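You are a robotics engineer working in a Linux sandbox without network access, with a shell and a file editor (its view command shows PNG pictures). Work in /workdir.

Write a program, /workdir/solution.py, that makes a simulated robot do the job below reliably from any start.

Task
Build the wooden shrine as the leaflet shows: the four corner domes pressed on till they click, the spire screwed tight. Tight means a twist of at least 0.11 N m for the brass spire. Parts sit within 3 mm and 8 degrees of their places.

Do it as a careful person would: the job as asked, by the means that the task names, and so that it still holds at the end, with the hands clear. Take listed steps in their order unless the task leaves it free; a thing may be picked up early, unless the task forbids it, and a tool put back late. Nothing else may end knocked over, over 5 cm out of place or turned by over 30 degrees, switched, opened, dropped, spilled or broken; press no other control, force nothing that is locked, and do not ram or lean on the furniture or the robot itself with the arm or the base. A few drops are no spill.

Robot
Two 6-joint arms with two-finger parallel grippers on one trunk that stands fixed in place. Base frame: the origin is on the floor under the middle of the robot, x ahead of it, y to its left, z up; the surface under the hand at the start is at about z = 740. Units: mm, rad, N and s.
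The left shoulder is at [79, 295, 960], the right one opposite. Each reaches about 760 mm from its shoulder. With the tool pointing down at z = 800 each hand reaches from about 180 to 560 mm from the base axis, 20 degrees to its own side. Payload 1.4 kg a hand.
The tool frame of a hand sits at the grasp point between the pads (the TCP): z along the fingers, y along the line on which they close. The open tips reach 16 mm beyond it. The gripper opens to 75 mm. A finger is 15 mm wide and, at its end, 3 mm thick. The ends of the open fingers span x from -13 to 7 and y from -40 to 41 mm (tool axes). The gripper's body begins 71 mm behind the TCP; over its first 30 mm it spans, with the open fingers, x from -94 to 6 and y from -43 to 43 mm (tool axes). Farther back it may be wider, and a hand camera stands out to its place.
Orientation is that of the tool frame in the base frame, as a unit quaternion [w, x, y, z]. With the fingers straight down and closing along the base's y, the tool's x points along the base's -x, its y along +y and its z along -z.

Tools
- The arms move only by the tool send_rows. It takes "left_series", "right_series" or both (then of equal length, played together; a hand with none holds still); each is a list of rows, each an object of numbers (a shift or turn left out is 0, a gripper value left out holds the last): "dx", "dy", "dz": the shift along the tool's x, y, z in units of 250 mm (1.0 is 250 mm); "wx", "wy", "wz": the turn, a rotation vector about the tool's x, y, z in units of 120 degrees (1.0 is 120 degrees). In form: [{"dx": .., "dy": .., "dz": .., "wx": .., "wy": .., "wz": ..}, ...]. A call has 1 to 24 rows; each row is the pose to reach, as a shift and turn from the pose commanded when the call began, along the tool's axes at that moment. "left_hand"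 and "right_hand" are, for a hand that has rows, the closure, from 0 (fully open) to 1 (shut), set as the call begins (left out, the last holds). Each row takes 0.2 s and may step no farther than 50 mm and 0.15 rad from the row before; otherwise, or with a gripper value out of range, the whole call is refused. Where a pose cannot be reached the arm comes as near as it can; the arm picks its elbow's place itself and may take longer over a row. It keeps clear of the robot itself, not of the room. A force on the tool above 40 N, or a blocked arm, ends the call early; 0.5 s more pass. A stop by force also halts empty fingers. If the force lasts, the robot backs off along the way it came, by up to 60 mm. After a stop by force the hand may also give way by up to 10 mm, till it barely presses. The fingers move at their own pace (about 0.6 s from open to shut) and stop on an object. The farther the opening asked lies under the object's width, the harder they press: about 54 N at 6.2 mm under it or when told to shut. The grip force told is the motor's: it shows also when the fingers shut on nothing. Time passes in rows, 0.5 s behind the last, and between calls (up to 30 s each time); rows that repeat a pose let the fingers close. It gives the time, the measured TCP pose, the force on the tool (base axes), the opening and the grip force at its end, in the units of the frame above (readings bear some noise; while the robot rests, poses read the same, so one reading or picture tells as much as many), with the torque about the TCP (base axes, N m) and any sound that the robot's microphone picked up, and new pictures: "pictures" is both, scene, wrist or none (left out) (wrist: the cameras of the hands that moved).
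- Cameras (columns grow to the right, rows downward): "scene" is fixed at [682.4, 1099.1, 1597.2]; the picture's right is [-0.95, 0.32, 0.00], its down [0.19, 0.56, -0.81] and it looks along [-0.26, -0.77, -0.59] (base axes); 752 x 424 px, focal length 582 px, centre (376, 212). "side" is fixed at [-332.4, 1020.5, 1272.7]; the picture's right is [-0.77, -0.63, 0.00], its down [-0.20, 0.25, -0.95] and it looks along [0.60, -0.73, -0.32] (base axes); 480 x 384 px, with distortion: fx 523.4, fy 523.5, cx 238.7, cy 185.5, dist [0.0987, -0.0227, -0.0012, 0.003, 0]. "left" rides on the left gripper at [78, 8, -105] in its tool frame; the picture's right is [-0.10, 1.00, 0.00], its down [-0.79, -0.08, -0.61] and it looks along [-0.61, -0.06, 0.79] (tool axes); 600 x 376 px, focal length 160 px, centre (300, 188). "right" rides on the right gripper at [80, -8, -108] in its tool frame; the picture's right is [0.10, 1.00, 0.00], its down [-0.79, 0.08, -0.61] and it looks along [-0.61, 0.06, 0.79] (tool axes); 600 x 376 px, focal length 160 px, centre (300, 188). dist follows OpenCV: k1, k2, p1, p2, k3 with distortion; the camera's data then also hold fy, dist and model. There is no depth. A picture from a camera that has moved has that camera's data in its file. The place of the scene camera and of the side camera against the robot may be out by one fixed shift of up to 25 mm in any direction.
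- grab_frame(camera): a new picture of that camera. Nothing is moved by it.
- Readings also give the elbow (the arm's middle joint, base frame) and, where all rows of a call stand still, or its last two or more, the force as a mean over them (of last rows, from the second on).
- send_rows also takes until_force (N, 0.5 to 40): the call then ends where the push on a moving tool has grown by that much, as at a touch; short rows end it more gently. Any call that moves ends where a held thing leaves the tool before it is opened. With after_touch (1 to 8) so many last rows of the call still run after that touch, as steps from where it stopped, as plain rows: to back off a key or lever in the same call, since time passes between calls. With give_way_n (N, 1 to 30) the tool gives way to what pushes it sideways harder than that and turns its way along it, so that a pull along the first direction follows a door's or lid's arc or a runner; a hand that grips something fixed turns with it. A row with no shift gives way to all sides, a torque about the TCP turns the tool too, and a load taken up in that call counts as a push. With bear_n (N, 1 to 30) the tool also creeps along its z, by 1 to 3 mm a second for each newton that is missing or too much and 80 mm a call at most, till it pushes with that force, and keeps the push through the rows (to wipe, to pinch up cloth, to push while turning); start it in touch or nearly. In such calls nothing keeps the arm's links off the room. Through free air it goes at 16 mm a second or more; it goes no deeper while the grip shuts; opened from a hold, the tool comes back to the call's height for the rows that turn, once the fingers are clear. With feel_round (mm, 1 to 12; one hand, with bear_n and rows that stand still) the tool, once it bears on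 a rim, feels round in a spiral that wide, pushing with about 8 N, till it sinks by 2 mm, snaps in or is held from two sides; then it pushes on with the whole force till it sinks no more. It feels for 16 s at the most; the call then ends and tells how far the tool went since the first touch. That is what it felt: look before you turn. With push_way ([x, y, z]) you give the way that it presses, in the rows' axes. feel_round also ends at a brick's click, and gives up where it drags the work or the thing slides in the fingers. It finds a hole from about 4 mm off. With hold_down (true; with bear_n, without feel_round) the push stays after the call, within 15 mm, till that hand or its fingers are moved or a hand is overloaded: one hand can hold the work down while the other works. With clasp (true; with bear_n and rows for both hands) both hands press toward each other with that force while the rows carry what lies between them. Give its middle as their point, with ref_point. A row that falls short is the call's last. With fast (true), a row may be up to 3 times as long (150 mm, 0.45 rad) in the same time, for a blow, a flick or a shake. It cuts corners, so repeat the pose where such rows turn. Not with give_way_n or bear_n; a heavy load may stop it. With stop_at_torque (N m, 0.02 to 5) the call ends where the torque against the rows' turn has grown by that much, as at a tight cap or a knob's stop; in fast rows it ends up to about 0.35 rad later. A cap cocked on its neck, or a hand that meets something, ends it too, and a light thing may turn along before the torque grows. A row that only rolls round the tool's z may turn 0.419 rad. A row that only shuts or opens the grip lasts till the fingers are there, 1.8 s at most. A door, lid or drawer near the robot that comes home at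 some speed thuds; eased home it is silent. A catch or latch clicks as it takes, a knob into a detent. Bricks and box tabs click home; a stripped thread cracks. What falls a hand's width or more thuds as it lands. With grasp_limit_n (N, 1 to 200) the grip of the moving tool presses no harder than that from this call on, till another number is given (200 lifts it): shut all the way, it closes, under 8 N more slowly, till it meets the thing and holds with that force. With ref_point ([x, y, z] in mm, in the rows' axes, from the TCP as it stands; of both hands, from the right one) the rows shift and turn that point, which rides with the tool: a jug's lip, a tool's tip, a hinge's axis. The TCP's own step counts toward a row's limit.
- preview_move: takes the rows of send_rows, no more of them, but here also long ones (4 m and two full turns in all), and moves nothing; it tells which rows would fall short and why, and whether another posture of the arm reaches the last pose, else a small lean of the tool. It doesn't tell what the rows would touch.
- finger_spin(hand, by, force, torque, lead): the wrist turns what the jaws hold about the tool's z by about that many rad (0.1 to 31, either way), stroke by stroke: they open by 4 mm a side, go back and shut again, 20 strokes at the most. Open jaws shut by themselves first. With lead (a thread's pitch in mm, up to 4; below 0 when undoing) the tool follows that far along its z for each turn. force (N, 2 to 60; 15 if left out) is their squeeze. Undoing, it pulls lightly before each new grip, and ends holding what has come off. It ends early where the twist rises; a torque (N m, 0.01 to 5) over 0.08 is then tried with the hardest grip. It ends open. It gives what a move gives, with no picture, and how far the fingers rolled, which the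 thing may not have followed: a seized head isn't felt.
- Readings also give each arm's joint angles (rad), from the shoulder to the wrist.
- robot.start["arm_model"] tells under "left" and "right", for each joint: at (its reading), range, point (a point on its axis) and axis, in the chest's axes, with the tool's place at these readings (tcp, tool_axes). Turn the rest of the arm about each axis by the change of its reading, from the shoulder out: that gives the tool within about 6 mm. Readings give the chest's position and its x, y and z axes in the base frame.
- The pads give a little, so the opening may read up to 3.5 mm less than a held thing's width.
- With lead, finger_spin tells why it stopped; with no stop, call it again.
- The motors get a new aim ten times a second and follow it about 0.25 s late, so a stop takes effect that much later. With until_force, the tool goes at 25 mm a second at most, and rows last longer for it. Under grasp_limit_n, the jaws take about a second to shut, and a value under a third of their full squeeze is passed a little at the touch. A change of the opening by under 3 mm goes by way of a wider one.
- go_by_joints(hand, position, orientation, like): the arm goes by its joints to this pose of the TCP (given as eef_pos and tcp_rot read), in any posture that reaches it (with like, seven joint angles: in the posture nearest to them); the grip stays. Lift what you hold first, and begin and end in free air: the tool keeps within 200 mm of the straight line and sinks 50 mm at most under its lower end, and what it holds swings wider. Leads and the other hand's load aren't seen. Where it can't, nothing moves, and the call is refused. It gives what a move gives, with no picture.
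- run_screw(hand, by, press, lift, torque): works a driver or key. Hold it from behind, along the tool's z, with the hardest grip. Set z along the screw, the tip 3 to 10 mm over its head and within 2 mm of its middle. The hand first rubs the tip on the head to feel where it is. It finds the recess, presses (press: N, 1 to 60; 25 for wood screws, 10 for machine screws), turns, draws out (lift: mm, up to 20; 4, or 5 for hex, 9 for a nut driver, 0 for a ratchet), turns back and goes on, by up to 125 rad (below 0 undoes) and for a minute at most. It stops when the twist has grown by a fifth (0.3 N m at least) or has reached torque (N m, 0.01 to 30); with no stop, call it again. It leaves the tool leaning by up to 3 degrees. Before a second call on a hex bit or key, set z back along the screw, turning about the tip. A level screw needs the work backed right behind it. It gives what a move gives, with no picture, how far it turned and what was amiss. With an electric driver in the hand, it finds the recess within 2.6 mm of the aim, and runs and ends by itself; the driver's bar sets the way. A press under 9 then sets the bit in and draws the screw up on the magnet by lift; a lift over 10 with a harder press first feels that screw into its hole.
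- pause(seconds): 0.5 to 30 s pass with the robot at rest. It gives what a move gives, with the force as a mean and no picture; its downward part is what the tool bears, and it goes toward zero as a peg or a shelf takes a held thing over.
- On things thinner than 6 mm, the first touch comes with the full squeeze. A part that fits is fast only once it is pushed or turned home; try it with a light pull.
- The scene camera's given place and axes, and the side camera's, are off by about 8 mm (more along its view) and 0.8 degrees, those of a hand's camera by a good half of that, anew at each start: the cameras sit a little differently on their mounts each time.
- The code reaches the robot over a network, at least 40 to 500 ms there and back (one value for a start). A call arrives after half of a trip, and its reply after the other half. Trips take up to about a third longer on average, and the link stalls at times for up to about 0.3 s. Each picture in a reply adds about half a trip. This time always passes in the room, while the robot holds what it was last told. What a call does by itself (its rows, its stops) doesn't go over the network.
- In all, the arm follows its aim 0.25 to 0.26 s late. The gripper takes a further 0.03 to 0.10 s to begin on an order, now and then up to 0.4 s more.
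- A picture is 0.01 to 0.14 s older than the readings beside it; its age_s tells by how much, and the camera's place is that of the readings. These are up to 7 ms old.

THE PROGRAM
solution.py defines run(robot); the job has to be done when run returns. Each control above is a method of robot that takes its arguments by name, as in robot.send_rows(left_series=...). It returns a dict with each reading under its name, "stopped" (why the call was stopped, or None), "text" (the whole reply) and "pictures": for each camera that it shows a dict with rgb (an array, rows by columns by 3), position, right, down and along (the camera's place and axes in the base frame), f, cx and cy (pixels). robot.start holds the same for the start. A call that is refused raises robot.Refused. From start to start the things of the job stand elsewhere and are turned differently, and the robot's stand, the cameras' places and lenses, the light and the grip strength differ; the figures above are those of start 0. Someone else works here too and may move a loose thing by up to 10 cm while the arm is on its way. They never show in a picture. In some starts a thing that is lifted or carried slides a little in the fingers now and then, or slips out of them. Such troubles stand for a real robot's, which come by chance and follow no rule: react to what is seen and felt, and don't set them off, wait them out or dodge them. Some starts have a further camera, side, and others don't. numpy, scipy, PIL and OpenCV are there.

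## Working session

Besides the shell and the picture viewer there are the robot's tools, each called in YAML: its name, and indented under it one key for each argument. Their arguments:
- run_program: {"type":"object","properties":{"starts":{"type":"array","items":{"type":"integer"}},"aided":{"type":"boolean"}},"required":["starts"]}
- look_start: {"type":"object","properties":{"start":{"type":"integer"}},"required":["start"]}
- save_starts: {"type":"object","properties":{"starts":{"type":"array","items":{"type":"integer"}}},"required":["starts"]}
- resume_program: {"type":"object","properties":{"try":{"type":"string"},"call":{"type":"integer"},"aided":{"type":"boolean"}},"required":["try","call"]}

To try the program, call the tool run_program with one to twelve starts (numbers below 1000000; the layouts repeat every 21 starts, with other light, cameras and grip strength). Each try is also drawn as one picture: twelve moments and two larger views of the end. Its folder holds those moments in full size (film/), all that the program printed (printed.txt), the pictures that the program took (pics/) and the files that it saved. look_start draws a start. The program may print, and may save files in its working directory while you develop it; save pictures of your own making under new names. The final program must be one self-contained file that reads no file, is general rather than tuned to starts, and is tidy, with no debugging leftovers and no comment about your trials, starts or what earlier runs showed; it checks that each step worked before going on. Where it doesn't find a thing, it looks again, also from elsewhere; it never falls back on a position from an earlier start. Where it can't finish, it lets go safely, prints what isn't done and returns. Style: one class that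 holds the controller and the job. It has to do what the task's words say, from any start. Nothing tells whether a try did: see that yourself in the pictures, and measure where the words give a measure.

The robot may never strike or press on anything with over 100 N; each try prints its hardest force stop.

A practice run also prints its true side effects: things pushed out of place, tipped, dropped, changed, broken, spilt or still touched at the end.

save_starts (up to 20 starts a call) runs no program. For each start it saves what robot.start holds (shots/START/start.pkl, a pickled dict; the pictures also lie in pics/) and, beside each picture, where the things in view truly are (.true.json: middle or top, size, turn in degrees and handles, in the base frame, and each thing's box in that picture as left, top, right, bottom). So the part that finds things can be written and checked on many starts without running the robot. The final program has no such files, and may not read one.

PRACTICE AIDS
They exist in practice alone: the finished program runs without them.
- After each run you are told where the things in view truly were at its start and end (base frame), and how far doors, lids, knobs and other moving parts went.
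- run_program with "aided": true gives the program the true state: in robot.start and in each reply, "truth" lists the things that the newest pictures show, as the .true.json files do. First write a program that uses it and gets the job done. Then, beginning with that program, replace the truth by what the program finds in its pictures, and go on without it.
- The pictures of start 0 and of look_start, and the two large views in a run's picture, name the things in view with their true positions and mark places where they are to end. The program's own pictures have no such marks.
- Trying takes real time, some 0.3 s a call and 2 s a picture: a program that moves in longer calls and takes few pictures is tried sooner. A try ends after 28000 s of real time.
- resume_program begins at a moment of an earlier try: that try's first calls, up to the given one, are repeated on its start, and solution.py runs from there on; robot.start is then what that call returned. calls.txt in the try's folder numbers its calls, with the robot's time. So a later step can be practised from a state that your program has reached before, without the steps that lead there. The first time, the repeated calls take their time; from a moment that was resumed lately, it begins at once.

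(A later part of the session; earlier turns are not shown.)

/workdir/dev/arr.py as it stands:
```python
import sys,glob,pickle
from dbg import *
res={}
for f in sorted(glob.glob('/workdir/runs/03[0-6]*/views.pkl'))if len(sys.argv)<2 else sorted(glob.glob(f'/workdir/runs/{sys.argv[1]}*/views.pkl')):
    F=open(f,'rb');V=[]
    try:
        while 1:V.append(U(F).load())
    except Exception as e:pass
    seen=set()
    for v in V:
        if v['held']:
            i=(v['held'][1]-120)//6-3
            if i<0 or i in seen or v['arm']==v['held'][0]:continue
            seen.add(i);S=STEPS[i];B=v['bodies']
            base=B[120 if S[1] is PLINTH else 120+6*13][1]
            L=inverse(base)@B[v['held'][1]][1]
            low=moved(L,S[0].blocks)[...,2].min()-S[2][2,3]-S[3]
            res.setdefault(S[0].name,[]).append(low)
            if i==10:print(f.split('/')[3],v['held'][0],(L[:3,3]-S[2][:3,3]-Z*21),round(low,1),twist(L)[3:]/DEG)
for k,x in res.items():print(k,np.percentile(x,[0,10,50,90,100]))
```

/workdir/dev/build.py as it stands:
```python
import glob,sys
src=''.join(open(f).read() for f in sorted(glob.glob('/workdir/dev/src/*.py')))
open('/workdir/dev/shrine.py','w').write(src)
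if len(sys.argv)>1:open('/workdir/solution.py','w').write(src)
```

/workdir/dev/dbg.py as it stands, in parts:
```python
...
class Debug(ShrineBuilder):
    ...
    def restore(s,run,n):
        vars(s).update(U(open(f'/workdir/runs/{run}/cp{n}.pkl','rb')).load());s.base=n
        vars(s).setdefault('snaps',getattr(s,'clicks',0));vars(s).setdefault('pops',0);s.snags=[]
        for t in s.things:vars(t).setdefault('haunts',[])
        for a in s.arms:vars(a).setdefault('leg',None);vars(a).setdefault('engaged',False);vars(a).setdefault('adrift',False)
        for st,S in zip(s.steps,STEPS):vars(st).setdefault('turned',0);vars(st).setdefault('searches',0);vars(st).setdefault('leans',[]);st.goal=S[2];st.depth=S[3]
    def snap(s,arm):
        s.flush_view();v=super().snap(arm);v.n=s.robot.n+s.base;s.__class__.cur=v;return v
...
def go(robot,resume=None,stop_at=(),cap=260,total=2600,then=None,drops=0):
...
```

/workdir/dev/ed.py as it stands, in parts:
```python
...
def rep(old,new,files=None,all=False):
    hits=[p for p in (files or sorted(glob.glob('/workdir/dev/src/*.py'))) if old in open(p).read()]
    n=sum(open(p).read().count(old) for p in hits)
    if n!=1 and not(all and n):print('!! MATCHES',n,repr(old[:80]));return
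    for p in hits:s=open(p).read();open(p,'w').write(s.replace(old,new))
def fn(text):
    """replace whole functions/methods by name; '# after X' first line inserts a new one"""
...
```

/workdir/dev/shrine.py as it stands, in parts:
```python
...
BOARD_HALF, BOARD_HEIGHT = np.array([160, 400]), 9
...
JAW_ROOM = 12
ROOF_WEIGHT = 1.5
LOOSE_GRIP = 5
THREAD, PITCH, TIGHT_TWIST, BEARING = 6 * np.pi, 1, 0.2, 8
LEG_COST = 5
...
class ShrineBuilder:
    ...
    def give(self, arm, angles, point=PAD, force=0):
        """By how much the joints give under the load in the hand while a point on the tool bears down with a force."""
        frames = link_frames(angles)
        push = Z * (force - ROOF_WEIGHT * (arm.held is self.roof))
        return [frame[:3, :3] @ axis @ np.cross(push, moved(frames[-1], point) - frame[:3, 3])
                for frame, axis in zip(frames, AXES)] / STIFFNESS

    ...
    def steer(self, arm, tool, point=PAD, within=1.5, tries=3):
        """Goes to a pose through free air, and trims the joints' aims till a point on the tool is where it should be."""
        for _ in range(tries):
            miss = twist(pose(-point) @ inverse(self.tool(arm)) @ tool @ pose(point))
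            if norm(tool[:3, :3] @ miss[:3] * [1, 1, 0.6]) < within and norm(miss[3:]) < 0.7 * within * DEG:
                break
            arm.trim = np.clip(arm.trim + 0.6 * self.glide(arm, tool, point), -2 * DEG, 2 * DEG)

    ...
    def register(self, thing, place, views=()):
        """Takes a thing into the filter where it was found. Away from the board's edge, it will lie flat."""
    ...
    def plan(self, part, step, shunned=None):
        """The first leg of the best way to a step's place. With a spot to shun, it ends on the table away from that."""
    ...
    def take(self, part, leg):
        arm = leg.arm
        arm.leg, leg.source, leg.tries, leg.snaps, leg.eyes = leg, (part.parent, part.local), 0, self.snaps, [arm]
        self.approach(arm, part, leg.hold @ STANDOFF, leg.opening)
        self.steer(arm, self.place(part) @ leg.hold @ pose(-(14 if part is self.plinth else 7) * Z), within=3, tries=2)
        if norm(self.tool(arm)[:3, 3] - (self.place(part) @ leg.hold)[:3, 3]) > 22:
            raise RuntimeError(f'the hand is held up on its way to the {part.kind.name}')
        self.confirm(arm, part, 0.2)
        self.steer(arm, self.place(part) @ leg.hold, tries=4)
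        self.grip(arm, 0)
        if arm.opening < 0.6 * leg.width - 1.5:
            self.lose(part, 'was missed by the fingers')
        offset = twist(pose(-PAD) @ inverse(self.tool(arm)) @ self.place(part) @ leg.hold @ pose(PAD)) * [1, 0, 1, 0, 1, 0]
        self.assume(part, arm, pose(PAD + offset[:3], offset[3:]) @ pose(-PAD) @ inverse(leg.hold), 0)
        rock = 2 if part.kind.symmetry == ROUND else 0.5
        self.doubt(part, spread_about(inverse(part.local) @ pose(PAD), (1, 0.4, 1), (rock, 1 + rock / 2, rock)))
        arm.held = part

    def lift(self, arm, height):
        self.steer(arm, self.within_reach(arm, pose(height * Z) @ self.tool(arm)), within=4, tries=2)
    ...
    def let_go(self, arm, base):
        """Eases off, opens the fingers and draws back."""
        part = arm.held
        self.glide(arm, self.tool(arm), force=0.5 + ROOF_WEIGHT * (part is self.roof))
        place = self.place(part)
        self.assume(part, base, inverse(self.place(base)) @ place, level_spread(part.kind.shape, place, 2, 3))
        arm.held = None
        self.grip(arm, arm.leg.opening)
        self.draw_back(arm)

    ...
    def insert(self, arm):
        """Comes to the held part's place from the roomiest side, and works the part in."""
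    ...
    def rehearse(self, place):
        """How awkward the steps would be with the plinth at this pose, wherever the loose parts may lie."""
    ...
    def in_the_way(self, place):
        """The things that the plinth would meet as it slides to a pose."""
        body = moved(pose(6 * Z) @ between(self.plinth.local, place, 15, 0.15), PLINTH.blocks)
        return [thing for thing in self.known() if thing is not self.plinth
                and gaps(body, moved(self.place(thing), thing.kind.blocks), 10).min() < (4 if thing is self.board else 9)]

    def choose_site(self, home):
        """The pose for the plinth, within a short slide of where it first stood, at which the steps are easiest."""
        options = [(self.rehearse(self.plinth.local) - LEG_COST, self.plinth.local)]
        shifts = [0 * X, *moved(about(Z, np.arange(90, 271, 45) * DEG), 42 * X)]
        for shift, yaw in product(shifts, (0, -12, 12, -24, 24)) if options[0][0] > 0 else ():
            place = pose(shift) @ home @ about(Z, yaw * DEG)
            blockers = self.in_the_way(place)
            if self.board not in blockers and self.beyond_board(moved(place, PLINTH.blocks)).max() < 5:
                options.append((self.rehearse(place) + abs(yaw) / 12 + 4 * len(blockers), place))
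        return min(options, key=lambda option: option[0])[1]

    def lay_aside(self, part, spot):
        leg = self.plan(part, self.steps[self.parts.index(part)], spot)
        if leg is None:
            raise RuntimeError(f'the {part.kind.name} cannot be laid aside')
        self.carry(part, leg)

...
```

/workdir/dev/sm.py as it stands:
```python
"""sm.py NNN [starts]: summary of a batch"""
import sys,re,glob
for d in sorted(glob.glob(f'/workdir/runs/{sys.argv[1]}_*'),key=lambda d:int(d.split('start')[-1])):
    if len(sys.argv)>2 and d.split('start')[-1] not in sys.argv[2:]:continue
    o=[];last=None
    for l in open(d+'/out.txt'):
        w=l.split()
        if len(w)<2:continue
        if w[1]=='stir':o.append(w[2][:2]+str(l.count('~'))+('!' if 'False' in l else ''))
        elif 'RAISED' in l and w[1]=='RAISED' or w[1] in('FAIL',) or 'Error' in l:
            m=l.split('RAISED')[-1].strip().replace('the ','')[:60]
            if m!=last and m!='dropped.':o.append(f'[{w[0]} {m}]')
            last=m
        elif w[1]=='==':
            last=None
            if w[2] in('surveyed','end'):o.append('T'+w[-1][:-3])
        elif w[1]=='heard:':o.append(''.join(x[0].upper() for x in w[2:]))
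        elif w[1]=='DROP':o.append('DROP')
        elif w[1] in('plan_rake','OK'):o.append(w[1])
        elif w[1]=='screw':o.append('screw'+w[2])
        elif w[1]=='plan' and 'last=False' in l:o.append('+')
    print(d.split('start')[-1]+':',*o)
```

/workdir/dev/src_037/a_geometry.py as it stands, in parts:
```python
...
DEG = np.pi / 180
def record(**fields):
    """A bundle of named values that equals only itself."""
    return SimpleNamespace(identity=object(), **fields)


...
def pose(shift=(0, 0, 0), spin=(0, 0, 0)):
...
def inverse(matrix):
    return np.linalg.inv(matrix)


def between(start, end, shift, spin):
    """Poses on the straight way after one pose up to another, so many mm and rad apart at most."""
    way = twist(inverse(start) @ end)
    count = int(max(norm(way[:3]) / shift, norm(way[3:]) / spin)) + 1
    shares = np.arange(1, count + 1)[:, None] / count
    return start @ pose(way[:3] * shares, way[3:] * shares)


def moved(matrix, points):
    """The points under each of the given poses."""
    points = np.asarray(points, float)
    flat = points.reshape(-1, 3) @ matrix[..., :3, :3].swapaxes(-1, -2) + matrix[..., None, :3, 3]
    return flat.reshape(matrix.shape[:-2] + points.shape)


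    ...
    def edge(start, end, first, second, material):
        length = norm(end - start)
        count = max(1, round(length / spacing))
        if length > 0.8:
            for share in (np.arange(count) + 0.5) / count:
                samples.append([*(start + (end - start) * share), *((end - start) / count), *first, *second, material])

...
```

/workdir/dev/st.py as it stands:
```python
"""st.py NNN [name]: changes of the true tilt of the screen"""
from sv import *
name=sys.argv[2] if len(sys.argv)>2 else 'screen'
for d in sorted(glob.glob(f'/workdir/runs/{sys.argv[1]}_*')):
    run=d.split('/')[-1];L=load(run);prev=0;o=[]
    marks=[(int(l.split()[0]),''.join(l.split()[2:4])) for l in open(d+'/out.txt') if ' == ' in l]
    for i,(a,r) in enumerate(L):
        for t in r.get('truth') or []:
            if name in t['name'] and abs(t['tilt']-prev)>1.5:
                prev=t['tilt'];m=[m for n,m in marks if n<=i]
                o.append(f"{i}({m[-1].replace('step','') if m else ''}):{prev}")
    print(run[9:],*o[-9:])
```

run_program:
  starts: [107,109,112,115,91,94,98,96]
  aided: true

```text
start 107: the program ran to its end; ended at 857 s after 551 calls; force stops 0; side effects: none; picture: runs/038_start107/film.png
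truly, at the start (base frame, mm): shrine plinth middle [378.0, -119.0, 762.0], turned -85.0 degrees; red shrine seat middle [605.0, -142.0, 762.0], turned -125.0 degrees; fretted back screen middle [545.0, -410.0, 808.0], turned -90.0 degrees; side railing middle [470.0, -301.0, 776.0], turned -90.0 degrees; small shrine lamp middle [322.0, -342.0, 758.0], turned 80.0 degrees; side railing middle [470.0, -409.0, 776.0], turned -90.0 degrees; small shrine lamp middle [456.0, -565.0, 758.0], turned -41.0 degrees; shrine pillar middle [625.0, -327.0, 827.0], turned -90.0 degrees; shrine pillar middle [625.0, -379.0, 827.0], turned -90.0 degrees; shrine pillar middle [625.0, -431.0, 827.0], turned -90.0 degrees; shrine pillar middle [625.0, -483.0, 827.0], turned -90.0 degrees; shrine roof middle [570.0, 95.0, 791.0], turned -90.0 degrees; large tower tier middle [679.0, 231.0, 756.0], turned 28.0 degrees; middle tower tier middle [315.0, 212.0, 755.0], turned 66.0 degrees; small tower tier middle [583.0, 314.0, 755.0], turned 70.0 degrees; brass arch crest middle [545.0, -285.0, 772.0], turned -90.0 degrees
truly, at the end (base frame, mm): shrine plinth middle [378.0, -119.0, 762.0], turned -85.0 degrees; red shrine seat middle [394.0, -117.0, 787.0], turned -84.0 degrees; fretted back screen middle [432.0, -114.0, 828.0], turned 95.0 degrees; side railing middle [386.0, -60.0, 794.0], turned -175.0 degrees; small shrine lamp middle [305.0, -68.0, 786.0], turned 118.0 degrees; side railing middle [397.0, -175.0, 794.0], turned 5.0 degrees; small shrine lamp middle [315.0, -183.0, 786.0], turned 85.0 degrees; shrine pillar middle [430.0, -56.0, 844.0], turned 5.0 degrees; shrine pillar middle [441.0, -171.0, 844.0], turned 5.0 degrees; shrine pillar middle [336.0, -64.0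, 838.0], turned 5.0 degrees; shrine pillar middle [347.0, -180.0, 838.0], turned 6.0 degrees; shrine roof middle [383.0, -117.0, 937.0], turned -85.0 degrees; large tower tier middle [679.0, 231.0, 756.0], turned 28.0 degrees; middle tower tier middle [315.0, 212.0, 755.0], turned 66.0 degrees; small tower tier middle [583.0, 314.0, 755.0], turned 70.0 degrees; brass arch crest middle [545.0, -285.0, 772.0], turned -90.0 degrees
stop
11 0 118

start 109: the program ran to its end; ended at 648 s after 453 calls; force stops 0; side effects: none; picture: runs/038_start109/film.png
truly, at the start (base frame, mm): shrine plinth middle [486.0, -35.0, 766.0], turned -103.0 degrees; red shrine seat middle [266.0, -9.0, 757.0], turned -76.0 degrees; fretted back screen middle [495.0, -310.0, 808.0], turned -90.0 degrees; side railing middle [420.0, -201.0, 776.0], turned -90.0 degrees; small shrine lamp middle [457.0, -393.0, 767.0], turned 66.0 degrees; side railing middle [420.0, -309.0, 776.0], turned -90.0 degrees; small shrine lamp middle [622.0, -278.0, 758.0], turned 105.0 degrees; shrine pillar middle [575.0, -227.0, 827.0], turned -90.0 degrees; shrine pillar middle [575.0, -279.0, 827.0], turned -90.0 degrees; shrine pillar middle [575.0, -331.0, 827.0], turned -90.0 degrees; shrine pillar middle [575.0, -383.0, 827.0], turned -90.0 degrees; shrine roof middle [520.0, 195.0, 791.0], turned -90.0 degrees; large tower tier middle [594.0, 429.0, 755.0], turned 31.0 degrees; middle tower tier middle [391.0, 400.0, 757.0], turned 164.0 degrees; small tower tier middle [270.0, 194.0, 755.0], turned -135.0 degrees; brass arch crest middle [495.0, -185.0, 772.0], turned -90.0 degrees
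truly, at the end (base frame, mm): shrine plinth middle [486.0, -35.0, 766.0], turned -104.0 degrees; red shrine seat middle [504.0, -40.0, 790.0], turned -104.0 degrees; fretted back screen middle [547.0, -50.0, 829.0], turned 76.0 degrees; side railing middle [516.0, 18.0, 797.0], turned 166.0 degrees; small shrine lamp middle [408.0, -76.0, 794.0], turned 105.0 degrees; side railing middle [488.0, -95.0, 797.0], turned -14.0 degrees; small shrine lamp middle [436.0, 36.0, 794.0], turned 137.0 degrees; shrine pillar middle [561.0, 6.0, 844.0], turned -14.0 degrees; shrine pillar middle [470.0, 29.0, 844.0], turned -14.0 degrees; shrine pillar middle [534.0, -107.0, 844.0], turned -15.0 degrees; shrine pillar middle [442.0, -84.0, 844.0], turned -104.0 degrees; shrine roof middle [502.0, -39.0, 940.0], turned -104.0 degrees; large tower tier middle [594.0, 429.0, 755.0], turned 31.0 degrees; middle tower tier middle [391.0, 401.0, 757.0], turned 164.0 degrees; small tower tier middle [270.0, 194.0, 755.0], turned -135.0 degrees; brass arch crest middle [495.0, -185.0, 772.0], turned -90.0 degrees
stop
11 0 118

start 112: the program ran to its end; ended at 814 s after 470 calls; force stops 0; side effects: none; picture: runs/038_start112/film.png
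truly, at the start (base frame, mm): shrine plinth middle [429.0, -10.0, 766.0], turned -90.0 degrees; red shrine seat middle [318.0, -334.0, 762.0], turned 42.0 degrees; fretted back screen middle [445.0, -310.0, 808.0], turned -90.0 degrees; side railing middle [370.0, -201.0, 776.0], turned -90.0 degrees; small shrine lamp middle [210.0, -81.0, 758.0], turned -20.0 degrees; side railing middle [370.0, -309.0, 776.0], turned -90.0 degrees; small shrine lamp middle [287.0, 17.0, 767.0], turned 42.0 degrees; shrine pillar middle [525.0, -227.0, 827.0], turned -90.0 degrees; shrine pillar middle [525.0, -279.0, 827.0], turned -90.0 degrees; shrine pillar middle [525.0, -331.0, 827.0], turned -90.0 degrees; shrine pillar middle [525.0, -383.0, 827.0], turned -90.0 degrees; shrine roof middle [457.0, 236.0, 791.0], turned 83.0 degrees; large tower tier middle [450.0, 409.0, 756.0], turned -58.0 degrees; middle tower tier middle [622.0, 282.0, 750.0], turned 78.0 degrees; small tower tier middle [307.0, 338.0, 759.0], turned 20.0 degrees; brass arch crest middle [445.0, -185.0, 772.0], turned -90.0 degrees
truly, at the end (base frame, mm): shrine plinth middle [429.0, -10.0, 766.0], turned -90.0 degrees; red shrine seat middle [447.0, -10.0, 790.0], turned 91.0 degrees; fretted back screen middle [492.0, -10.0, 829.0], turned -90.0 degrees; side railing middle [445.0, 48.0, 797.0], turned 0.0 degrees; small shrine lamp middle [363.0, -68.0, 794.0], turned 96.0 degrees; side railing middle [445.0, -68.0, 797.0], turned 180.0 degrees; small shrine lamp middle [363.0, 48.0, 794.0], turned 100.0 degrees; shrine pillar middle [492.0, 48.0, 844.0], turned 0.0 degrees; shrine pillar middle [492.0, -68.0, 845.0], turned 0.0 degrees; shrine pillar middle [398.0, 48.0, 845.0], turned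 0.0 degrees; shrine pillar middle [398.0, -68.0, 844.0], turned -90.0 degrees; shrine roof middle [445.0, -10.0, 940.0], turned -90.0 degrees; large tower tier middle [450.0, 410.0, 756.0], turned -58.0 degrees; middle tower tier middle [622.0, 282.0, 750.0], turned 78.0 degrees; small tower tier middle [307.0, 338.0, 759.0], turned 20.0 degrees; brass arch crest middle [445.0, -185.0, 772.0], turned -90.0 degrees
stop
11 0 113

start 115: the program ran to its end; ended at 1109 s after 584 calls; force stops 0; side effects: none; picture: runs/038_start115/film.png
truly, at the start (base frame, mm): shrine plinth middle [429.0, 40.0, 766.0], turned -90.0 degrees; red shrine seat middle [294.0, -51.0, 762.0], turned 79.0 degrees; fretted back screen middle [445.0, -260.0, 808.0], turned -90.0 degrees; side railing middle [370.0, -151.0, 776.0], turned -90.0 degrees; small shrine lamp middle [587.0, -321.0, 750.0], turned 91.0 degrees; side railing middle [370.0, -259.0, 776.0], turned -90.0 degrees; small shrine lamp middle [208.0, -12.0, 758.0], turned -116.0 degrees; shrine pillar middle [525.0, -177.0, 827.0], turned -90.0 degrees; shrine pillar middle [525.0, -229.0, 827.0], turned -90.0 degrees; shrine pillar middle [525.0, -281.0, 827.0], turned -90.0 degrees; shrine pillar middle [525.0, -333.0, 827.0], turned -90.0 degrees; shrine roof middle [467.0, 220.0, 791.0], turned -8.0 degrees; large tower tier middle [670.0, 288.0, 750.0], turned -8.0 degrees; middle tower tier middle [387.0, 419.0, 759.0], turned 166.0 degrees; small tower tier middle [278.0, 377.0, 759.0], turned 52.0 degrees; brass arch crest middle [445.0, -135.0, 772.0], turned -90.0 degrees
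truly, at the end (base frame, mm): shrine plinth middle [429.0, 40.0, 766.0], turned -90.0 degrees; red shrine seat middle [447.0, 40.0, 790.0], turned 90.0 degrees; fretted back screen middle [492.0, 40.0, 829.0], turned -90.0 degrees; side railing middle [445.0, 98.0, 797.0], turned 0.0 degrees; small shrine lamp middle [363.0, -18.0, 794.0], turned 112.0 degrees; side railing middle [444.0, -18.0, 797.0], turned 179.0 degrees; small shrine lamp middle [364.0, 98.0, 794.0], turned 106.0 degrees; shrine pillar middle [492.0, 98.0, 844.0], turned 0.0 degrees; shrine pillar middle [492.0, -18.0, 844.0], turned 0.0 degrees; shrine pillar middle [398.0, -18.0, 844.0], turned -90.0 degrees; shrine pillar middle [398.0, 98.0, 844.0], turned 0.0 degrees; shrine roof middle [445.0, 41.0, 940.0], turned -90.0 degrees; large tower tier middle [670.0, 288.0, 750.0], turned -8.0 degrees; middle tower tier middle [387.0, 419.0, 759.0], turned 166.0 degrees; small tower tier middle [278.0, 377.0, 759.0], turned 52.0 degrees; brass arch crest middle [445.0, -135.0, 772.0], turned -90.0 degrees
stop
11 0 160

start 91: the program ran to its end; ended at 884 s after 540 calls; force stops 0; side effects: none; picture: runs/038_start91/film.png
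truly, at the start (base frame, mm): shrine plinth middle [429.0, -10.0, 766.0], turned -90.0 degrees; red shrine seat middle [318.0, -334.0, 762.0], turned 42.0 degrees; fretted back screen middle [445.0, -310.0, 808.0], turned -90.0 degrees; side railing middle [370.0, -201.0, 776.0], turned -90.0 degrees; small shrine lamp middle [210.0, -81.0, 758.0], turned -20.0 degrees; side railing middle [370.0, -309.0, 776.0], turned -90.0 degrees; small shrine lamp middle [287.0, 17.0, 767.0], turned 42.0 degrees; shrine pillar middle [525.0, -227.0, 827.0], turned -90.0 degrees; shrine pillar middle [525.0, -279.0, 827.0], turned -90.0 degrees; shrine pillar middle [525.0, -331.0, 827.0], turned -90.0 degrees; shrine pillar middle [525.0, -383.0, 827.0], turned -90.0 degrees; shrine roof middle [457.0, 236.0, 791.0], turned 83.0 degrees; large tower tier middle [450.0, 409.0, 756.0], turned -58.0 degrees; middle tower tier middle [622.0, 282.0, 750.0], turned 78.0 degrees; small tower tier middle [307.0, 338.0, 759.0], turned 20.0 degrees; brass arch crest middle [445.0, -185.0, 772.0], turned -90.0 degrees
truly, at the end (base frame, mm): shrine plinth middle [429.0, -10.0, 766.0], turned -90.0 degrees; red shrine seat middle [447.0, -10.0, 790.0], turned 91.0 degrees; fretted back screen middle [492.0, -10.0, 829.0], turned -90.0 degrees; side railing middle [444.0, 48.0, 797.0], turned 0.0 degrees; small shrine lamp middle [363.0, -68.0, 794.0], turned 101.0 degrees; side railing middle [445.0, -68.0, 797.0], turned 180.0 degrees; small shrine lamp middle [363.0, 48.0, 794.0], turned 85.0 degrees; shrine pillar middle [492.0, 48.0, 844.0], turned 0.0 degrees; shrine pillar middle [492.0, -68.0, 844.0], turned -90.0 degrees; shrine pillar middle [398.0, 48.0, 844.0], turned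 0.0 degrees; shrine pillar middle [398.0, -68.0, 844.0], turned -90.0 degrees; shrine roof middle [444.0, -10.0, 940.0], turned -90.0 degrees; large tower tier middle [512.0, 487.0, 750.0], turned -57.0 degrees; middle tower tier middle [622.0, 282.0, 750.0], turned 78.0 degrees; small tower tier middle [307.0, 338.0, 759.0], turned 20.0 degrees; brass arch crest middle [445.0, -185.0, 772.0], turned -90.0 degrees
stop
11 0 147

start 94: the program ran to its end; ended at 805 s after 515 calls; force stops 0; side effects: none; picture: runs/038_start94/film.png
truly, at the start (base frame, mm): shrine plinth middle [429.0, 40.0, 766.0], turned -90.0 degrees; red shrine seat middle [294.0, -51.0, 762.0], turned 79.0 degrees; fretted back screen middle [445.0, -260.0, 808.0], turned -90.0 degrees; side railing middle [370.0, -151.0, 776.0], turned -90.0 degrees; small shrine lamp middle [587.0, -321.0, 750.0], turned 91.0 degrees; side railing middle [370.0, -259.0, 776.0], turned -90.0 degrees; small shrine lamp middle [208.0, -12.0, 758.0], turned -116.0 degrees; shrine pillar middle [525.0, -177.0, 827.0], turned -90.0 degrees; shrine pillar middle [525.0, -229.0, 827.0], turned -90.0 degrees; shrine pillar middle [525.0, -281.0, 827.0], turned -90.0 degrees; shrine pillar middle [525.0, -333.0, 827.0], turned -90.0 degrees; shrine roof middle [467.0, 220.0, 791.0], turned -8.0 degrees; large tower tier middle [670.0, 288.0, 750.0], turned -8.0 degrees; middle tower tier middle [387.0, 419.0, 759.0], turned 166.0 degrees; small tower tier middle [278.0, 377.0, 759.0], turned 52.0 degrees; brass arch crest middle [445.0, -135.0, 772.0], turned -90.0 degrees
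truly, at the end (base frame, mm): shrine plinth middle [429.0, 40.0, 766.0], turned -90.0 degrees; red shrine seat middle [447.0, 40.0, 790.0], turned 90.0 degrees; fretted back screen middle [492.0, 40.0, 829.0], turned -90.0 degrees; side railing middle [444.0, 98.0, 797.0], turned 0.0 degrees; small shrine lamp middle [363.0, -18.0, 794.0], turned 109.0 degrees; side railing middle [444.0, -18.0, 797.0], turned -180.0 degrees; small shrine lamp middle [362.0, 98.0, 794.0], turned 105.0 degrees; shrine pillar middle [492.0, 98.0, 844.0], turned 0.0 degrees; shrine pillar middle [492.0, -18.0, 844.0], turned 0.0 degrees; shrine pillar middle [398.0, -18.0, 844.0], turned -90.0 degrees; shrine pillar middle [397.0, 98.0, 844.0], turned -89.0 degrees; shrine roof middle [444.0, 40.0, 940.0], turned -90.0 degrees; large tower tier middle [670.0, 288.0, 750.0], turned -8.0 degrees; middle tower tier middle [387.0, 419.0, 759.0], turned 166.0 degrees; small tower tier middle [278.0, 377.0, 759.0], turned 52.0 degrees; brass arch crest middle [445.0, -135.0, 772.0], turned -90.0 degrees
stop
11 0 136

start 98: the program ran to its end; ended at 693 s after 489 calls; force stops 0; side effects: none; picture: runs/038_start98/film.png
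truly, at the start (base frame, mm): shrine plinth middle [529.0, -103.0, 766.0], turned -90.0 degrees; red shrine seat middle [667.0, -556.0, 753.0], turned 173.0 degrees; fretted back screen middle [543.0, -404.0, 808.0], turned -90.0 degrees; side railing middle [469.0, -294.0, 776.0], turned -90.0 degrees; small shrine lamp middle [414.0, -136.0, 767.0], turned 31.0 degrees; side railing middle [468.0, -402.0, 776.0], turned -90.0 degrees; small shrine lamp middle [394.0, -536.0, 750.0], turned -18.0 degrees; shrine pillar middle [624.0, -321.0, 827.0], turned -90.0 degrees; shrine pillar middle [623.0, -373.0, 827.0], turned -90.0 degrees; shrine pillar middle [623.0, -425.0, 827.0], turned -90.0 degrees; shrine pillar middle [623.0, -477.0, 827.0], turned -90.0 degrees; shrine roof middle [571.0, 101.0, 791.0], turned -90.0 degrees; large tower tier middle [512.0, 278.0, 759.0], turned 79.0 degrees; middle tower tier middle [323.0, 196.0, 756.0], turned 60.0 degrees; small tower tier middle [394.0, 55.0, 759.0], turned -85.0 degrees; brass arch crest middle [544.0, -279.0, 772.0], turned -90.0 degrees
truly, at the end (base frame, mm): shrine plinth middle [505.0, -76.0, 766.0], turned -92.0 degrees; red shrine seat middle [523.0, -77.0, 790.0], turned -93.0 degrees; fretted back screen middle [568.0, -79.0, 829.0], turned 88.0 degrees; side railing middle [522.0, -19.0, 797.0], turned 178.0 degrees; small shrine lamp middle [440.0, -16.0, 794.0], turned 19.0 degrees; side railing middle [518.0, -135.0, 797.0], turned -1.0 degrees; shrine pillar middle [569.0, -21.0, 844.0], turned -92.0 degrees; shrine pillar middle [566.0, -137.0, 844.0], turned -92.0 degrees; shrine pillar middle [475.0, -18.0, 844.0], turned -92.0 degrees; shrine pillar middle [472.0, -134.0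, 844.0], turned -92.0 degrees; shrine roof middle [520.0, -77.0, 940.0], turned -92.0 degrees; large tower tier middle [512.0, 278.0, 759.0], turned 79.0 degrees; middle tower tier middle [322.0, 196.0, 756.0], turned 60.0 degrees; small tower tier middle [394.0, 55.0, 759.0], turned -85.0 degrees; brass arch crest middle [544.0, -279.0, 772.0], turned -90.0 degrees; brass corner dome middle [381.0, -14.0, 764.0], turned 170.0 degrees
stop
11 0 128

start 96: the program ran to its end; ended at 672 s after 427 calls; force stops 0; side effects: none; picture: runs/038_start96/film.png
truly, at the start (base frame, mm): shrine plinth middle [429.0, -160.0, 766.0], turned -90.0 degrees; red shrine seat middle [292.0, -191.0, 762.0], turned -176.0 degrees; fretted back screen middle [445.0, -460.0, 808.0], turned -90.0 degrees; side railing middle [370.0, -351.0, 776.0], turned -90.0 degrees; small shrine lamp middle [406.0, -571.0, 758.0], turned -19.0 degrees; side railing middle [370.0, -459.0, 776.0], turned -90.0 degrees; small shrine lamp middle [305.0, -534.0, 767.0], turned 119.0 degrees; shrine pillar middle [525.0, -377.0, 827.0], turned -90.0 degrees; shrine pillar middle [525.0, -429.0, 827.0], turned -90.0 degrees; shrine pillar middle [525.0, -481.0, 827.0], turned -90.0 degrees; shrine pillar middle [525.0, -533.0, 827.0], turned -90.0 degrees; shrine roof middle [470.0, 45.0, 791.0], turned -90.0 degrees; large tower tier middle [453.0, 270.0, 755.0], turned 151.0 degrees; middle tower tier middle [245.0, 189.0, 759.0], turned -74.0 degrees; small tower tier middle [351.0, 166.0, 759.0], turned -126.0 degrees; brass arch crest middle [445.0, -335.0, 772.0], turned -90.0 degrees
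truly, at the end (base frame, mm): shrine plinth middle [429.0, -160.0, 766.0], turned -90.0 degrees; red shrine seat middle [447.0, -160.0, 790.0], turned 91.0 degrees; fretted back screen middle [492.0, -160.0, 829.0], turned 90.0 degrees; side railing middle [445.0, -102.0, 797.0], turned -1.0 degrees; small shrine lamp middle [363.0, -218.0, 794.0], turned 89.0 degrees; side railing middle [445.0, -218.0, 797.0], turned 0.0 degrees; small shrine lamp middle [363.0, -102.0, 794.0], turned -112.0 degrees; shrine pillar middle [492.0, -102.0, 844.0], turned 0.0 degrees; shrine pillar middle [492.0, -218.0, 844.0], turned -90.0 degrees; shrine pillar middle [398.0, -102.0, 845.0], turned -90.0 degrees; shrine pillar middle [398.0, -218.0, 844.0], turned -90.0 degrees; shrine roof middle [445.0, -160.0, 940.0], turned -90.0 degrees; large tower tier middle [453.0, 270.0, 755.0], turned 151.0 degrees; middle tower tier middle [245.0, 189.0, 759.0], turned -74.0 degrees; small tower tier middle [351.0, 166.0, 759.0], turned -126.0 degrees; brass arch crest middle [445.0, -335.0, 772.0], turned -90.0 degrees
stop
11 0 106
```

```bash
cd /workdir/dev; python3 build.py x; python3 sm.py 038 | cut -c1-330; python3 st.py 038; python3 arr.py 038 | head -8; for s in 107 112 115 91 94 98 96; do echo == $s; awk '/== review/{f=1} /== step 10/{f=0} f' ../runs/038_start$s/out.txt | grep -E 'False|==|look' | cut -c1-130 | head -14; done
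```

```text
91: T286 T286 se0 ba4 ra1 ra2 la0 la1 pi1 [371 pillar is not in fingers.] pi1 pi0 pi0 ro0 [540 540 FAIL stop] T882
94: T300 T300 se1 ba0 ra1 ra1 la5 + + la1 pi0 pi0 [416 pillar is not where it was.] pi0 pi3 ro0 [515 515 FAIL stop] T805
96: T243 T243 se0 ba1 ra0 ra0 la0 la0 pi1 pi1 pi0 pi1 ro0 [427 427 FAIL stop] T671
98: T204 + T261 se1 ba5! ba0 ra1 ra1 la0 + la0 pi0 pi0 pi0 pi0 ro0 [489 489 FAIL stop] T693
107: T296 T296 se3 ba1 ra0 ra2 la0 la0 pi4 pi3 pi1 pi4 ro0 [551 551 FAIL stop] T856
109: T207 T207 se0 ba1 ra0 ra1 plan_rake + + la0 la1 pi1 pi0 pi0 pi0 ro0 [453 453 FAIL stop] T647
112: T282 T282 se1 ba0 ra0 ra1 la0 la0 pi1 pi0 pi5! pi4 pi0 ro0 [470 470 FAIL stop] T813
115: T334 T334 se4 ba1 ra0 ra1 la5 + + [328 stopped in row 7 (left hand): held thing left tool; commande] [329 lamp is not in fingers.] la0 pi3 pi0 pi0 pi2 ro1 [584 584 FAIL stop] T1107
107 329(6):9 455(1):3 456(1):9 471(1):4 472(1):9 487(1):3 488(1):9 504(1):2 505(1):9
109 130(1):7 131(1):1 141(1):3 142(1):1
112 160(1):5 174(1):1
115 171(1):3 174(1):1 429(7):3 523(1):0 524(1):4 540(1):0
91 165(1):0 169(1):3 181(1):1 182(1):3 197(1):1 355(6):3 476(1):1 477(1):3 492(1):1
94
96 138(1):10 139(1):1 149(1):3 150(1):0
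98 164(1):6 165(1):1 180(1):3 191(1):0
038_start107 left [-2.8  0.3 30. ] 29.0 [-0.2  0.6 -0.5]
038_start109 left [-0.4 -0.5 29.7] 29.0 [-0.2  0.4 -0.4]
038_start112 left [ 0.9  1.  31.1] 30.7 [ 0.3 -0.  -0.1]
038_start115 left [ 2.   3.8 32.3] 31.3 [ 0.6 -0.2  0.4]
038_start91 left [-0.6  2.  30.5] 29.6 [0.4 0.2 0.3]
038_start94 left [-0.4  1.9 29.8] 29.0 [ 0.5 -0.1  0.4]
038_start96 right [-1.2  1.1 26.6] 25.8 [-0.2  0.5 -0.1]
038_start98 left [ 1.2 -1.5 28.8] 28.0 [-0.3  0.4 -0.3]
== 107
440 == review cpu 107 clock 688.50
443 look l plin:0.77/0.9/0.1 roof:0.88/0.2/0.1 seat:0.90/1.0/0.2 back:0.81/5.3/5.3 rail:0.74/0.2/0.6 rail:0.71/0.8/0.4 lamp:0.99/0
446 look r plin:0.79/1.6/0.2 boar:0.84/0.6/0.0 seat:0.93/0.6/0.2 back:0.87/0.2/0.2 rail:0.88/0.4/0.2 rail:0.00/0.0/0.0 lamp:0.82/0
446 above 0.2 [-5.1 -0.4] False
446 == step 1 back screen cpu 108 clock 703.10
446 above 0.2 [-5.1 -0.4] False
448 look r plin:0.63/0.4/0.0 boar:0.00/0.0/0.0 roof:0.70/1.2/0.1 back:0.47/1.1/1.2
449 look r plin:0.62/0.2/0.0 boar:0.00/0.0/0.0 roof:0.71/0.3/0.0
453 look r plin:0.59/0.4/0.1 boar:0.00/0.0/0.0 roof:0.73/0.3/0.0
460 look l plin:0.79/0.9/0.1 roof:0.89/0.9/0.2 back:0.83/5.4/5.4
463 look r plin:0.79/1.2/0.1 boar:0.85/0.2/0.0 back:0.82/0.2/0.3
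463 above 0.5 [-5.3 -0.6] False
465 look r plin:0.63/0.3/0.1 boar:0.00/0.0/0.0 roof:0.73/0.3/0.0 back:0.45/0.8/1.0
466 look r plin:0.62/0.2/0.1 boar:0.00/0.0/0.0 roof:0.73/0.7/0.1
== 112
430 == review cpu 108 clock 747.00
433 look l plin:0.73/0.5/0.2 boar:0.84/0.6/0.1 roof:0.89/0.2/0.0 seat:0.92/1.0/0.6 back:0.79/0.4/0.4 rail:0.87/0.4/0.3 rail:0.73/0
436 look r plin:0.73/1.2/0.2 boar:0.84/0.1/0.0 roof:0.75/0.5/0.1 seat:0.91/0.5/0.3 back:0.86/0.8/0.5 rail:0.61/0.5/0.4 rail:0.77/0
== 115
507 == review cpu 152 clock 969.90
510 look l plin:0.69/0.6/0.1 boar:0.69/0.3/0.0 roof:0.63/0.2/0.1 seat:0.89/1.2/0.1 back:0.68/1.9/2.0 rail:0.00/0.0/0.0 rail:0.64/0
513 look r plin:0.75/2.0/0.3 boar:0.61/0.0/0.0 roof:0.74/0.2/0.0 seat:0.91/0.2/0.1 back:0.85/1.2/1.0 rail:0.63/0.3/0.4 rail:0.76/0
513 above 0.1 [ 2.9 -0.1] False
513 == step 1 back screen cpu 153 clock 985.30
513 above 0.1 [ 2.9 -0.1] False
516 look l plin:0.83/1.6/0.1 boar:0.63/0.4/0.1 roof:0.00/0.0/0.0 back:0.45/0.7/0.5
517 look l plin:0.59/0.4/0.1 boar:0.63/0.1/0.0 roof:0.00/0.0/0.0
520 look l plin:0.62/0.9/0.0 boar:0.63/0.7/0.1 roof:0.00/0.0/0.0
527 look l plin:0.71/0.5/0.1 boar:0.71/0.3/0.0 roof:0.63/0.2/0.1 back:0.66/3.7/3.6
530 look r plin:0.74/0.5/0.1 boar:0.61/0.1/0.0 roof:0.73/0.2/0.0 back:0.84/0.3/0.3
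530 above 0.2 [ 3.8 -1.1] False
533 look l plin:0.74/1.8/0.2 boar:0.64/0.3/0.0 roof:0.00/0.0/0.0 back:0.42/0.0/0.0
534 look l plin:0.61/0.2/0.0 boar:0.65/0.1/0.0 roof:0.00/0.0/0.0
== 91
462 == review cpu 137 clock 757.00
465 look l plin:0.58/0.5/0.1 boar:0.72/0.3/0.1 roof:0.65/0.4/0.0 seat:0.87/1.2/0.6 back:0.73/3.1/3.0 rail:0.67/0.6/0.5 rail:0.60/0
468 look r plin:0.72/1.3/0.1 boar:0.70/0.2/0.0 roof:0.51/0.5/0.0 seat:0.84/0.7/0.1 back:0.80/1.2/0.9 rail:0.44/0.8/0.6 rail:0.68/0
468 above -0.2 [ 3.8 -0.6] False
468 == step 1 back screen cpu 138 clock 769.40
468 above -0.2 [ 3.8 -0.6] False
470 look r plin:0.56/0.3/0.0 boar:0.00/0.0/0.0 roof:0.39/0.0/0.0 back:0.66/0.3/0.1
471 look r plin:0.55/0.1/0.0 boar:0.00/0.0/0.0 roof:0.41/0.8/0.1
474 look r plin:0.55/1.1/0.0 boar:0.00/0.0/0.0 roof:0.31/0.0/0.0
481 look l plin:0.54/0.3/0.1 boar:0.73/0.3/0.0 roof:0.68/0.2/0.0 back:0.65/2.9/2.8
484 look r plin:0.70/1.1/0.1 boar:0.71/0.3/0.0 roof:0.52/0.7/0.0 back:0.74/0.4/0.6
484 above -0.5 [-3.1 -0.4] False
486 look r plin:0.59/0.3/0.1 boar:0.00/0.0/0.0 roof:0.50/0.5/0.1 back:0.71/1.4/1.0
487 look r plin:0.58/0.3/0.0 boar:0.00/0.0/0.0 roof:0.49/0.2/0.0
== 94
479 == review cpu 131 clock 759.10
482 look l plin:0.73/0.4/0.1 boar:0.83/0.4/0.0 roof:0.74/0.2/0.0 seat:0.92/0.7/0.2 back:0.84/0.2/0.2 rail:0.94/0.6/0.4 rail:0.78/0
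485 look r plin:0.78/0.6/0.1 boar:0.86/0.1/0.1 roof:0.77/0.2/0.0 seat:0.92/0.2/0.2 back:0.88/1.0/0.6 rail:0.74/0.4/0.1 rail:0.80/0
== 98
452 == review cpu 124 clock 648.70
455 look l plin:0.78/1.0/0.2 roof:0.78/0.3/0.0 seat:0.93/1.1/0.2 back:0.80/0.2/0.2 rail:0.00/0.0/0.0 rail:0.81/0.6/0.5 lamp:0.95/0
458 look r plin:0.74/1.8/0.1 boar:0.73/0.3/0.0 roof:0.93/0.2/0.0 seat:0.94/0.1/0.2 back:0.90/0.8/0.4 rail:0.59/0.1/0.1 rail:0.78/0
== 96
394 == review cpu 103 clock 629.40
397 look l plin:0.72/1.7/0.1 boar:0.72/0.7/0.1 roof:0.55/0.3/0.0 seat:0.88/1.5/0.7 back:0.77/0.7/0.8 rail:0.63/0.2/0.7 rail:0.64/0
400 look r plin:0.69/1.2/0.2 boar:0.81/0.1/0.0 roof:0.67/0.3/0.1 seat:0.90/0.4/0.2 back:0.81/1.4/1.1 rail:0.49/0.3/0.8 rail:0.74/0
```

```bash
cd /workdir/dev; rm -rf src_038; cp -r src src_038; cat > e4.py <<'E'
from ed import *
rep("ROOF_WEIGHT = 1.5\n","ROOF_WEIGHT, PLINTH_WEIGHT = 1.5, 4\n")
rep("push = Z * (force - ROOF_WEIGHT * (arm.held is self.roof))","push = Z * (force - (arm.leg.load if arm.held else 0))")
rep("force=0.5 + ROOF_WEIGHT * (part is self.roof))","force=0.5 + arm.leg.load)")
rep("""        arm.held = part

""","""        arm.held, leg.load = part, ROOF_WEIGHT * (part is self.roof)

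""")
fn('''
# after in_the_way
    def level_site(self, home):
        """The nearest pose, square to the board, with all the plinth's feet on it. If that is far, the plinth stays."""
        spot = np.clip(moved(inverse(self.board.local), home[:3, 3])[:2], 80 - BOARD_HALF, BOARD_HALF - 80)
        place = self.board.local @ pose((*spot, BOARD_HEIGHT))
        near = len(between(home, place, 47, 0.4)) == 1
        return place if near and self.board not in self.in_the_way(place) else self.plinth.local
@@
    def slide_plinth(self, place):
        """Slides the plinth to a pose. Up onto the board, it is lifted over the edge."""
        if len(between(self.plinth.local, place, 8, 0.08)) > 1:
            for part in self.in_the_way(place):
                if part in self.parts:
                    self.lay_aside(part, place[:3, 3])
            start, leg = self.plinth.local, self.plan(self.plinth, record(base=None, goal=place, depth=0))
            if leg is None:
                raise RuntimeError('the plinth is out of reach')
            self.take(self.plinth, leg)
            tool, way = place @ inverse(start) @ self.tool(leg.arm), place[:3, 3] - start[:3, 3]
            try:
                for shift in (7 * Z - way * [1, 1, 0], 7 * Z) if is_tilted(start) else ():
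                    leg.load = PLINTH_WEIGHT
                    self.steer(leg.arm, pose(shift) @ tool, self.plinth.local[:3, 3], 2)
                self.steer(leg.arm, tool, within=4)
            finally:
                leg.arm.trim = np.zeros(6)
                self.let_go(leg.arm, None)
                self.register(self.plinth, self.plinth.local, [self.snap(leg.arm)])
''')
rep('''        options = [(self.rehearse(self.plinth.local) - LEG_COST''','''        if is_tilted(self.plinth.local):
            return self.level_site(home)
        options = [(self.rehearse(self.plinth.local) - LEG_COST''')
fn('''
# after between
def is_tilted(place):
    return place[2, 2] < np.cos(2 * DEG)
''')
E
python3 e4.py; sed -i "s/vars(a).setdefault('adrift',False)/vars(a).setdefault('adrift',False);a.leg and vars(a.leg).setdefault('load',0)/" dbg.py; python3 build.py; grep -n -A8 'def between' src/a_geometry.py; grep -E 'surveyed|choose_site|register (plinth|board)' ../runs/038_start107/out.txt; grep -h 'choose_site' ../runs/03[1-8]*/out.txt | awk '{print $NF}' | sort | uniq -c | tr '\n' ' '; cat tv.py
cat > ../solution.py <<'E'
import sys; sys.path.insert(0,'/workdir/dev')
from dbg import go
def run(robot):go(robot,cap=380,total=3000,stop_at=(2,))
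E
```

```text
62:def between(start, end, shift, spin):
63-    """Poses on the straight way after one pose up to another, so many mm and rad apart at most."""
64-    way = twist(inverse(start) @ end)
65-    count = int(max(norm(way[:3]) / shift, norm(way[3:]) / spin)) + 1
66-    shares = np.arange(1, count + 1)[:, None] / count
67-    return start @ pose(way[:3] * shares, way[3:] * shares)
68-
69-
70-def is_tilted(place):
33 register board-2 [ 497.4 -112.3  740. ] y-0 t0.0 -> None
33 register plinth-3 [ 376.7 -120.5  747.8] y5 t3.0 -> None
129 choose_site -> [ 377.9 -119.7  744.8] y5 t3.4
129 == surveyed cpu 73 clock 296.20
129 choose_site -> [ 377.9 -119.7  744.8] y5 t3.4
129 == surveyed cpu 74 clock 296.20
     11 t0.0      69 t0.1       2 t0.2       2 t0.3       4 t3.4 """tv.py START fromcall name...: true pose changes"""
from sv import *
L=load(rundir(sys.argv[1]));seen=[];n=0
for i,(a,r) in enumerate(L):
    if i<int(sys.argv[2]):continue
    for t in r.get('truth') or []:
        if any(k in t['name'] for k in sys.argv[3:]):
            v=np.r_[t['centre'],t.get('turn',t.get('yaw',0)),t['tilt']]
            if not any(m==t['name'] and np.abs(v-w).max()<2.5 for m,w in seen):
                seen.append((t['name'],v));n+=1
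                if n<40:print(i,t['name'].replace('shrine ',''),v.round())
```

run_program:
  starts: [107,65]
  aided: true

```text
start 107: the program ran to its end; ended at 487 s after 255 calls; force stops 0; side effects: none; picture: runs/039_start107/film.png
truly, at the start (base frame, mm): shrine plinth middle [378.0, -119.0, 762.0], turned -85.0 degrees; red shrine seat middle [605.0, -142.0, 762.0], turned -125.0 degrees; fretted back screen middle [545.0, -410.0, 808.0], turned -90.0 degrees; side railing middle [470.0, -301.0, 776.0], turned -90.0 degrees; small shrine lamp middle [322.0, -342.0, 758.0], turned 80.0 degrees; side railing middle [470.0, -409.0, 776.0], turned -90.0 degrees; small shrine lamp middle [456.0, -565.0, 758.0], turned -41.0 degrees; shrine pillar middle [625.0, -327.0, 827.0], turned -90.0 degrees; shrine pillar middle [625.0, -379.0, 827.0], turned -90.0 degrees; shrine pillar middle [625.0, -431.0, 827.0], turned -90.0 degrees; shrine pillar middle [625.0, -483.0, 827.0], turned -90.0 degrees; shrine roof middle [570.0, 95.0, 791.0], turned -90.0 degrees; large tower tier middle [679.0, 231.0, 756.0], turned 28.0 degrees; middle tower tier middle [315.0, 212.0, 755.0], turned 66.0 degrees; small tower tier middle [583.0, 314.0, 755.0], turned 70.0 degrees; brass arch crest middle [545.0, -285.0, 772.0], turned -90.0 degrees
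truly, at the end (base frame, mm): shrine plinth middle [378.0, -119.0, 762.0], turned -85.0 degrees; red shrine seat middle [394.0, -117.0, 787.0], turned -85.0 degrees; fretted back screen middle [432.0, -113.0, 828.0], turned 95.0 degrees; side railing middle [470.0, -301.0, 776.0], turned -90.0 degrees; small shrine lamp middle [322.0, -342.0, 758.0], turned 80.0 degrees; side railing middle [470.0, -409.0, 776.0], turned -90.0 degrees; small shrine lamp middle [456.0, -565.0, 758.0], turned -41.0 degrees; shrine pillar middle [625.0, -327.0, 827.0], turned -90.0 degrees; shrine pillar middle [625.0, -379.0, 827.0], turned -90.0 degrees; shrine pillar middle [625.0, -431.0, 827.0], turned -90.0 degrees; shrine pillar middle [625.0, -483.0, 827.0], turned -90.0 degrees; shrine roof middle [570.0, 95.0, 791.0], turned -90.0 degrees; large tower tier middle [679.0, 231.0, 756.0], turned 28.0 degrees; middle tower tier middle [315.0, 212.0, 755.0], turned 66.0 degrees; small tower tier middle [583.0, 314.0, 755.0], turned 70.0 degrees; brass arch crest middle [545.0, -285.0, 772.0], turned -90.0 degrees
stop
2 0 109

start 65: the program ran to its end; ended at 356 s after 167 calls; force stops 0; side effects: none; picture: runs/039_start65/film.png
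truly, at the start (base frame, mm): shrine plinth middle [378.0, -118.0, 762.0], turned -85.0 degrees; red shrine seat middle [605.0, -142.0, 762.0], turned -125.0 degrees; fretted back screen middle [545.0, -410.0, 808.0], turned -90.0 degrees; side railing middle [470.0, -301.0, 776.0], turned -90.0 degrees; small shrine lamp middle [322.0, -342.0, 758.0], turned 80.0 degrees; side railing middle [470.0, -409.0, 776.0], turned -90.0 degrees; small shrine lamp middle [456.0, -565.0, 758.0], turned -41.0 degrees; shrine pillar middle [625.0, -327.0, 827.0], turned -90.0 degrees; shrine pillar middle [625.0, -379.0, 827.0], turned -90.0 degrees; shrine pillar middle [625.0, -431.0, 827.0], turned -90.0 degrees; shrine pillar middle [625.0, -483.0, 827.0], turned -90.0 degrees; shrine roof middle [570.0, 95.0, 791.0], turned -90.0 degrees; large tower tier middle [679.0, 231.0, 756.0], turned 28.0 degrees; middle tower tier middle [315.0, 212.0, 755.0], turned 66.0 degrees; small tower tier middle [583.0, 314.0, 755.0], turned 70.0 degrees; brass arch crest middle [545.0, -285.0, 772.0], turned -90.0 degrees
truly, at the end (base frame, mm): shrine plinth middle [378.0, -118.0, 762.0], turned -85.0 degrees; red shrine seat middle [395.0, -116.0, 787.0], turned -85.0 degrees; fretted back screen middle [435.0, -113.0, 829.0], turned 95.0 degrees; side railing middle [470.0, -301.0, 776.0], turned -90.0 degrees; small shrine lamp middle [322.0, -342.0, 758.0], turned 80.0 degrees; side railing middle [470.0, -409.0, 776.0], turned -90.0 degrees; small shrine lamp middle [456.0, -565.0, 758.0], turned -41.0 degrees; shrine pillar middle [625.0, -327.0, 827.0], turned -90.0 degrees; shrine pillar middle [625.0, -379.0, 827.0], turned -90.0 degrees; shrine pillar middle [625.0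, -431.0, 827.0], turned -90.0 degrees; shrine pillar middle [625.0, -483.0, 827.0], turned -90.0 degrees; shrine roof middle [513.0, 135.0, 791.0], turned -92.0 degrees; large tower tier middle [679.0, 231.0, 756.0], turned 28.0 degrees; middle tower tier middle [315.0, 212.0, 755.0], turned 66.0 degrees; small tower tier middle [583.0, 314.0, 755.0], turned 70.0 degrees; brass arch crest middle [545.0, -285.0, 772.0], turned -90.0 degrees
stop
2 0 113
```

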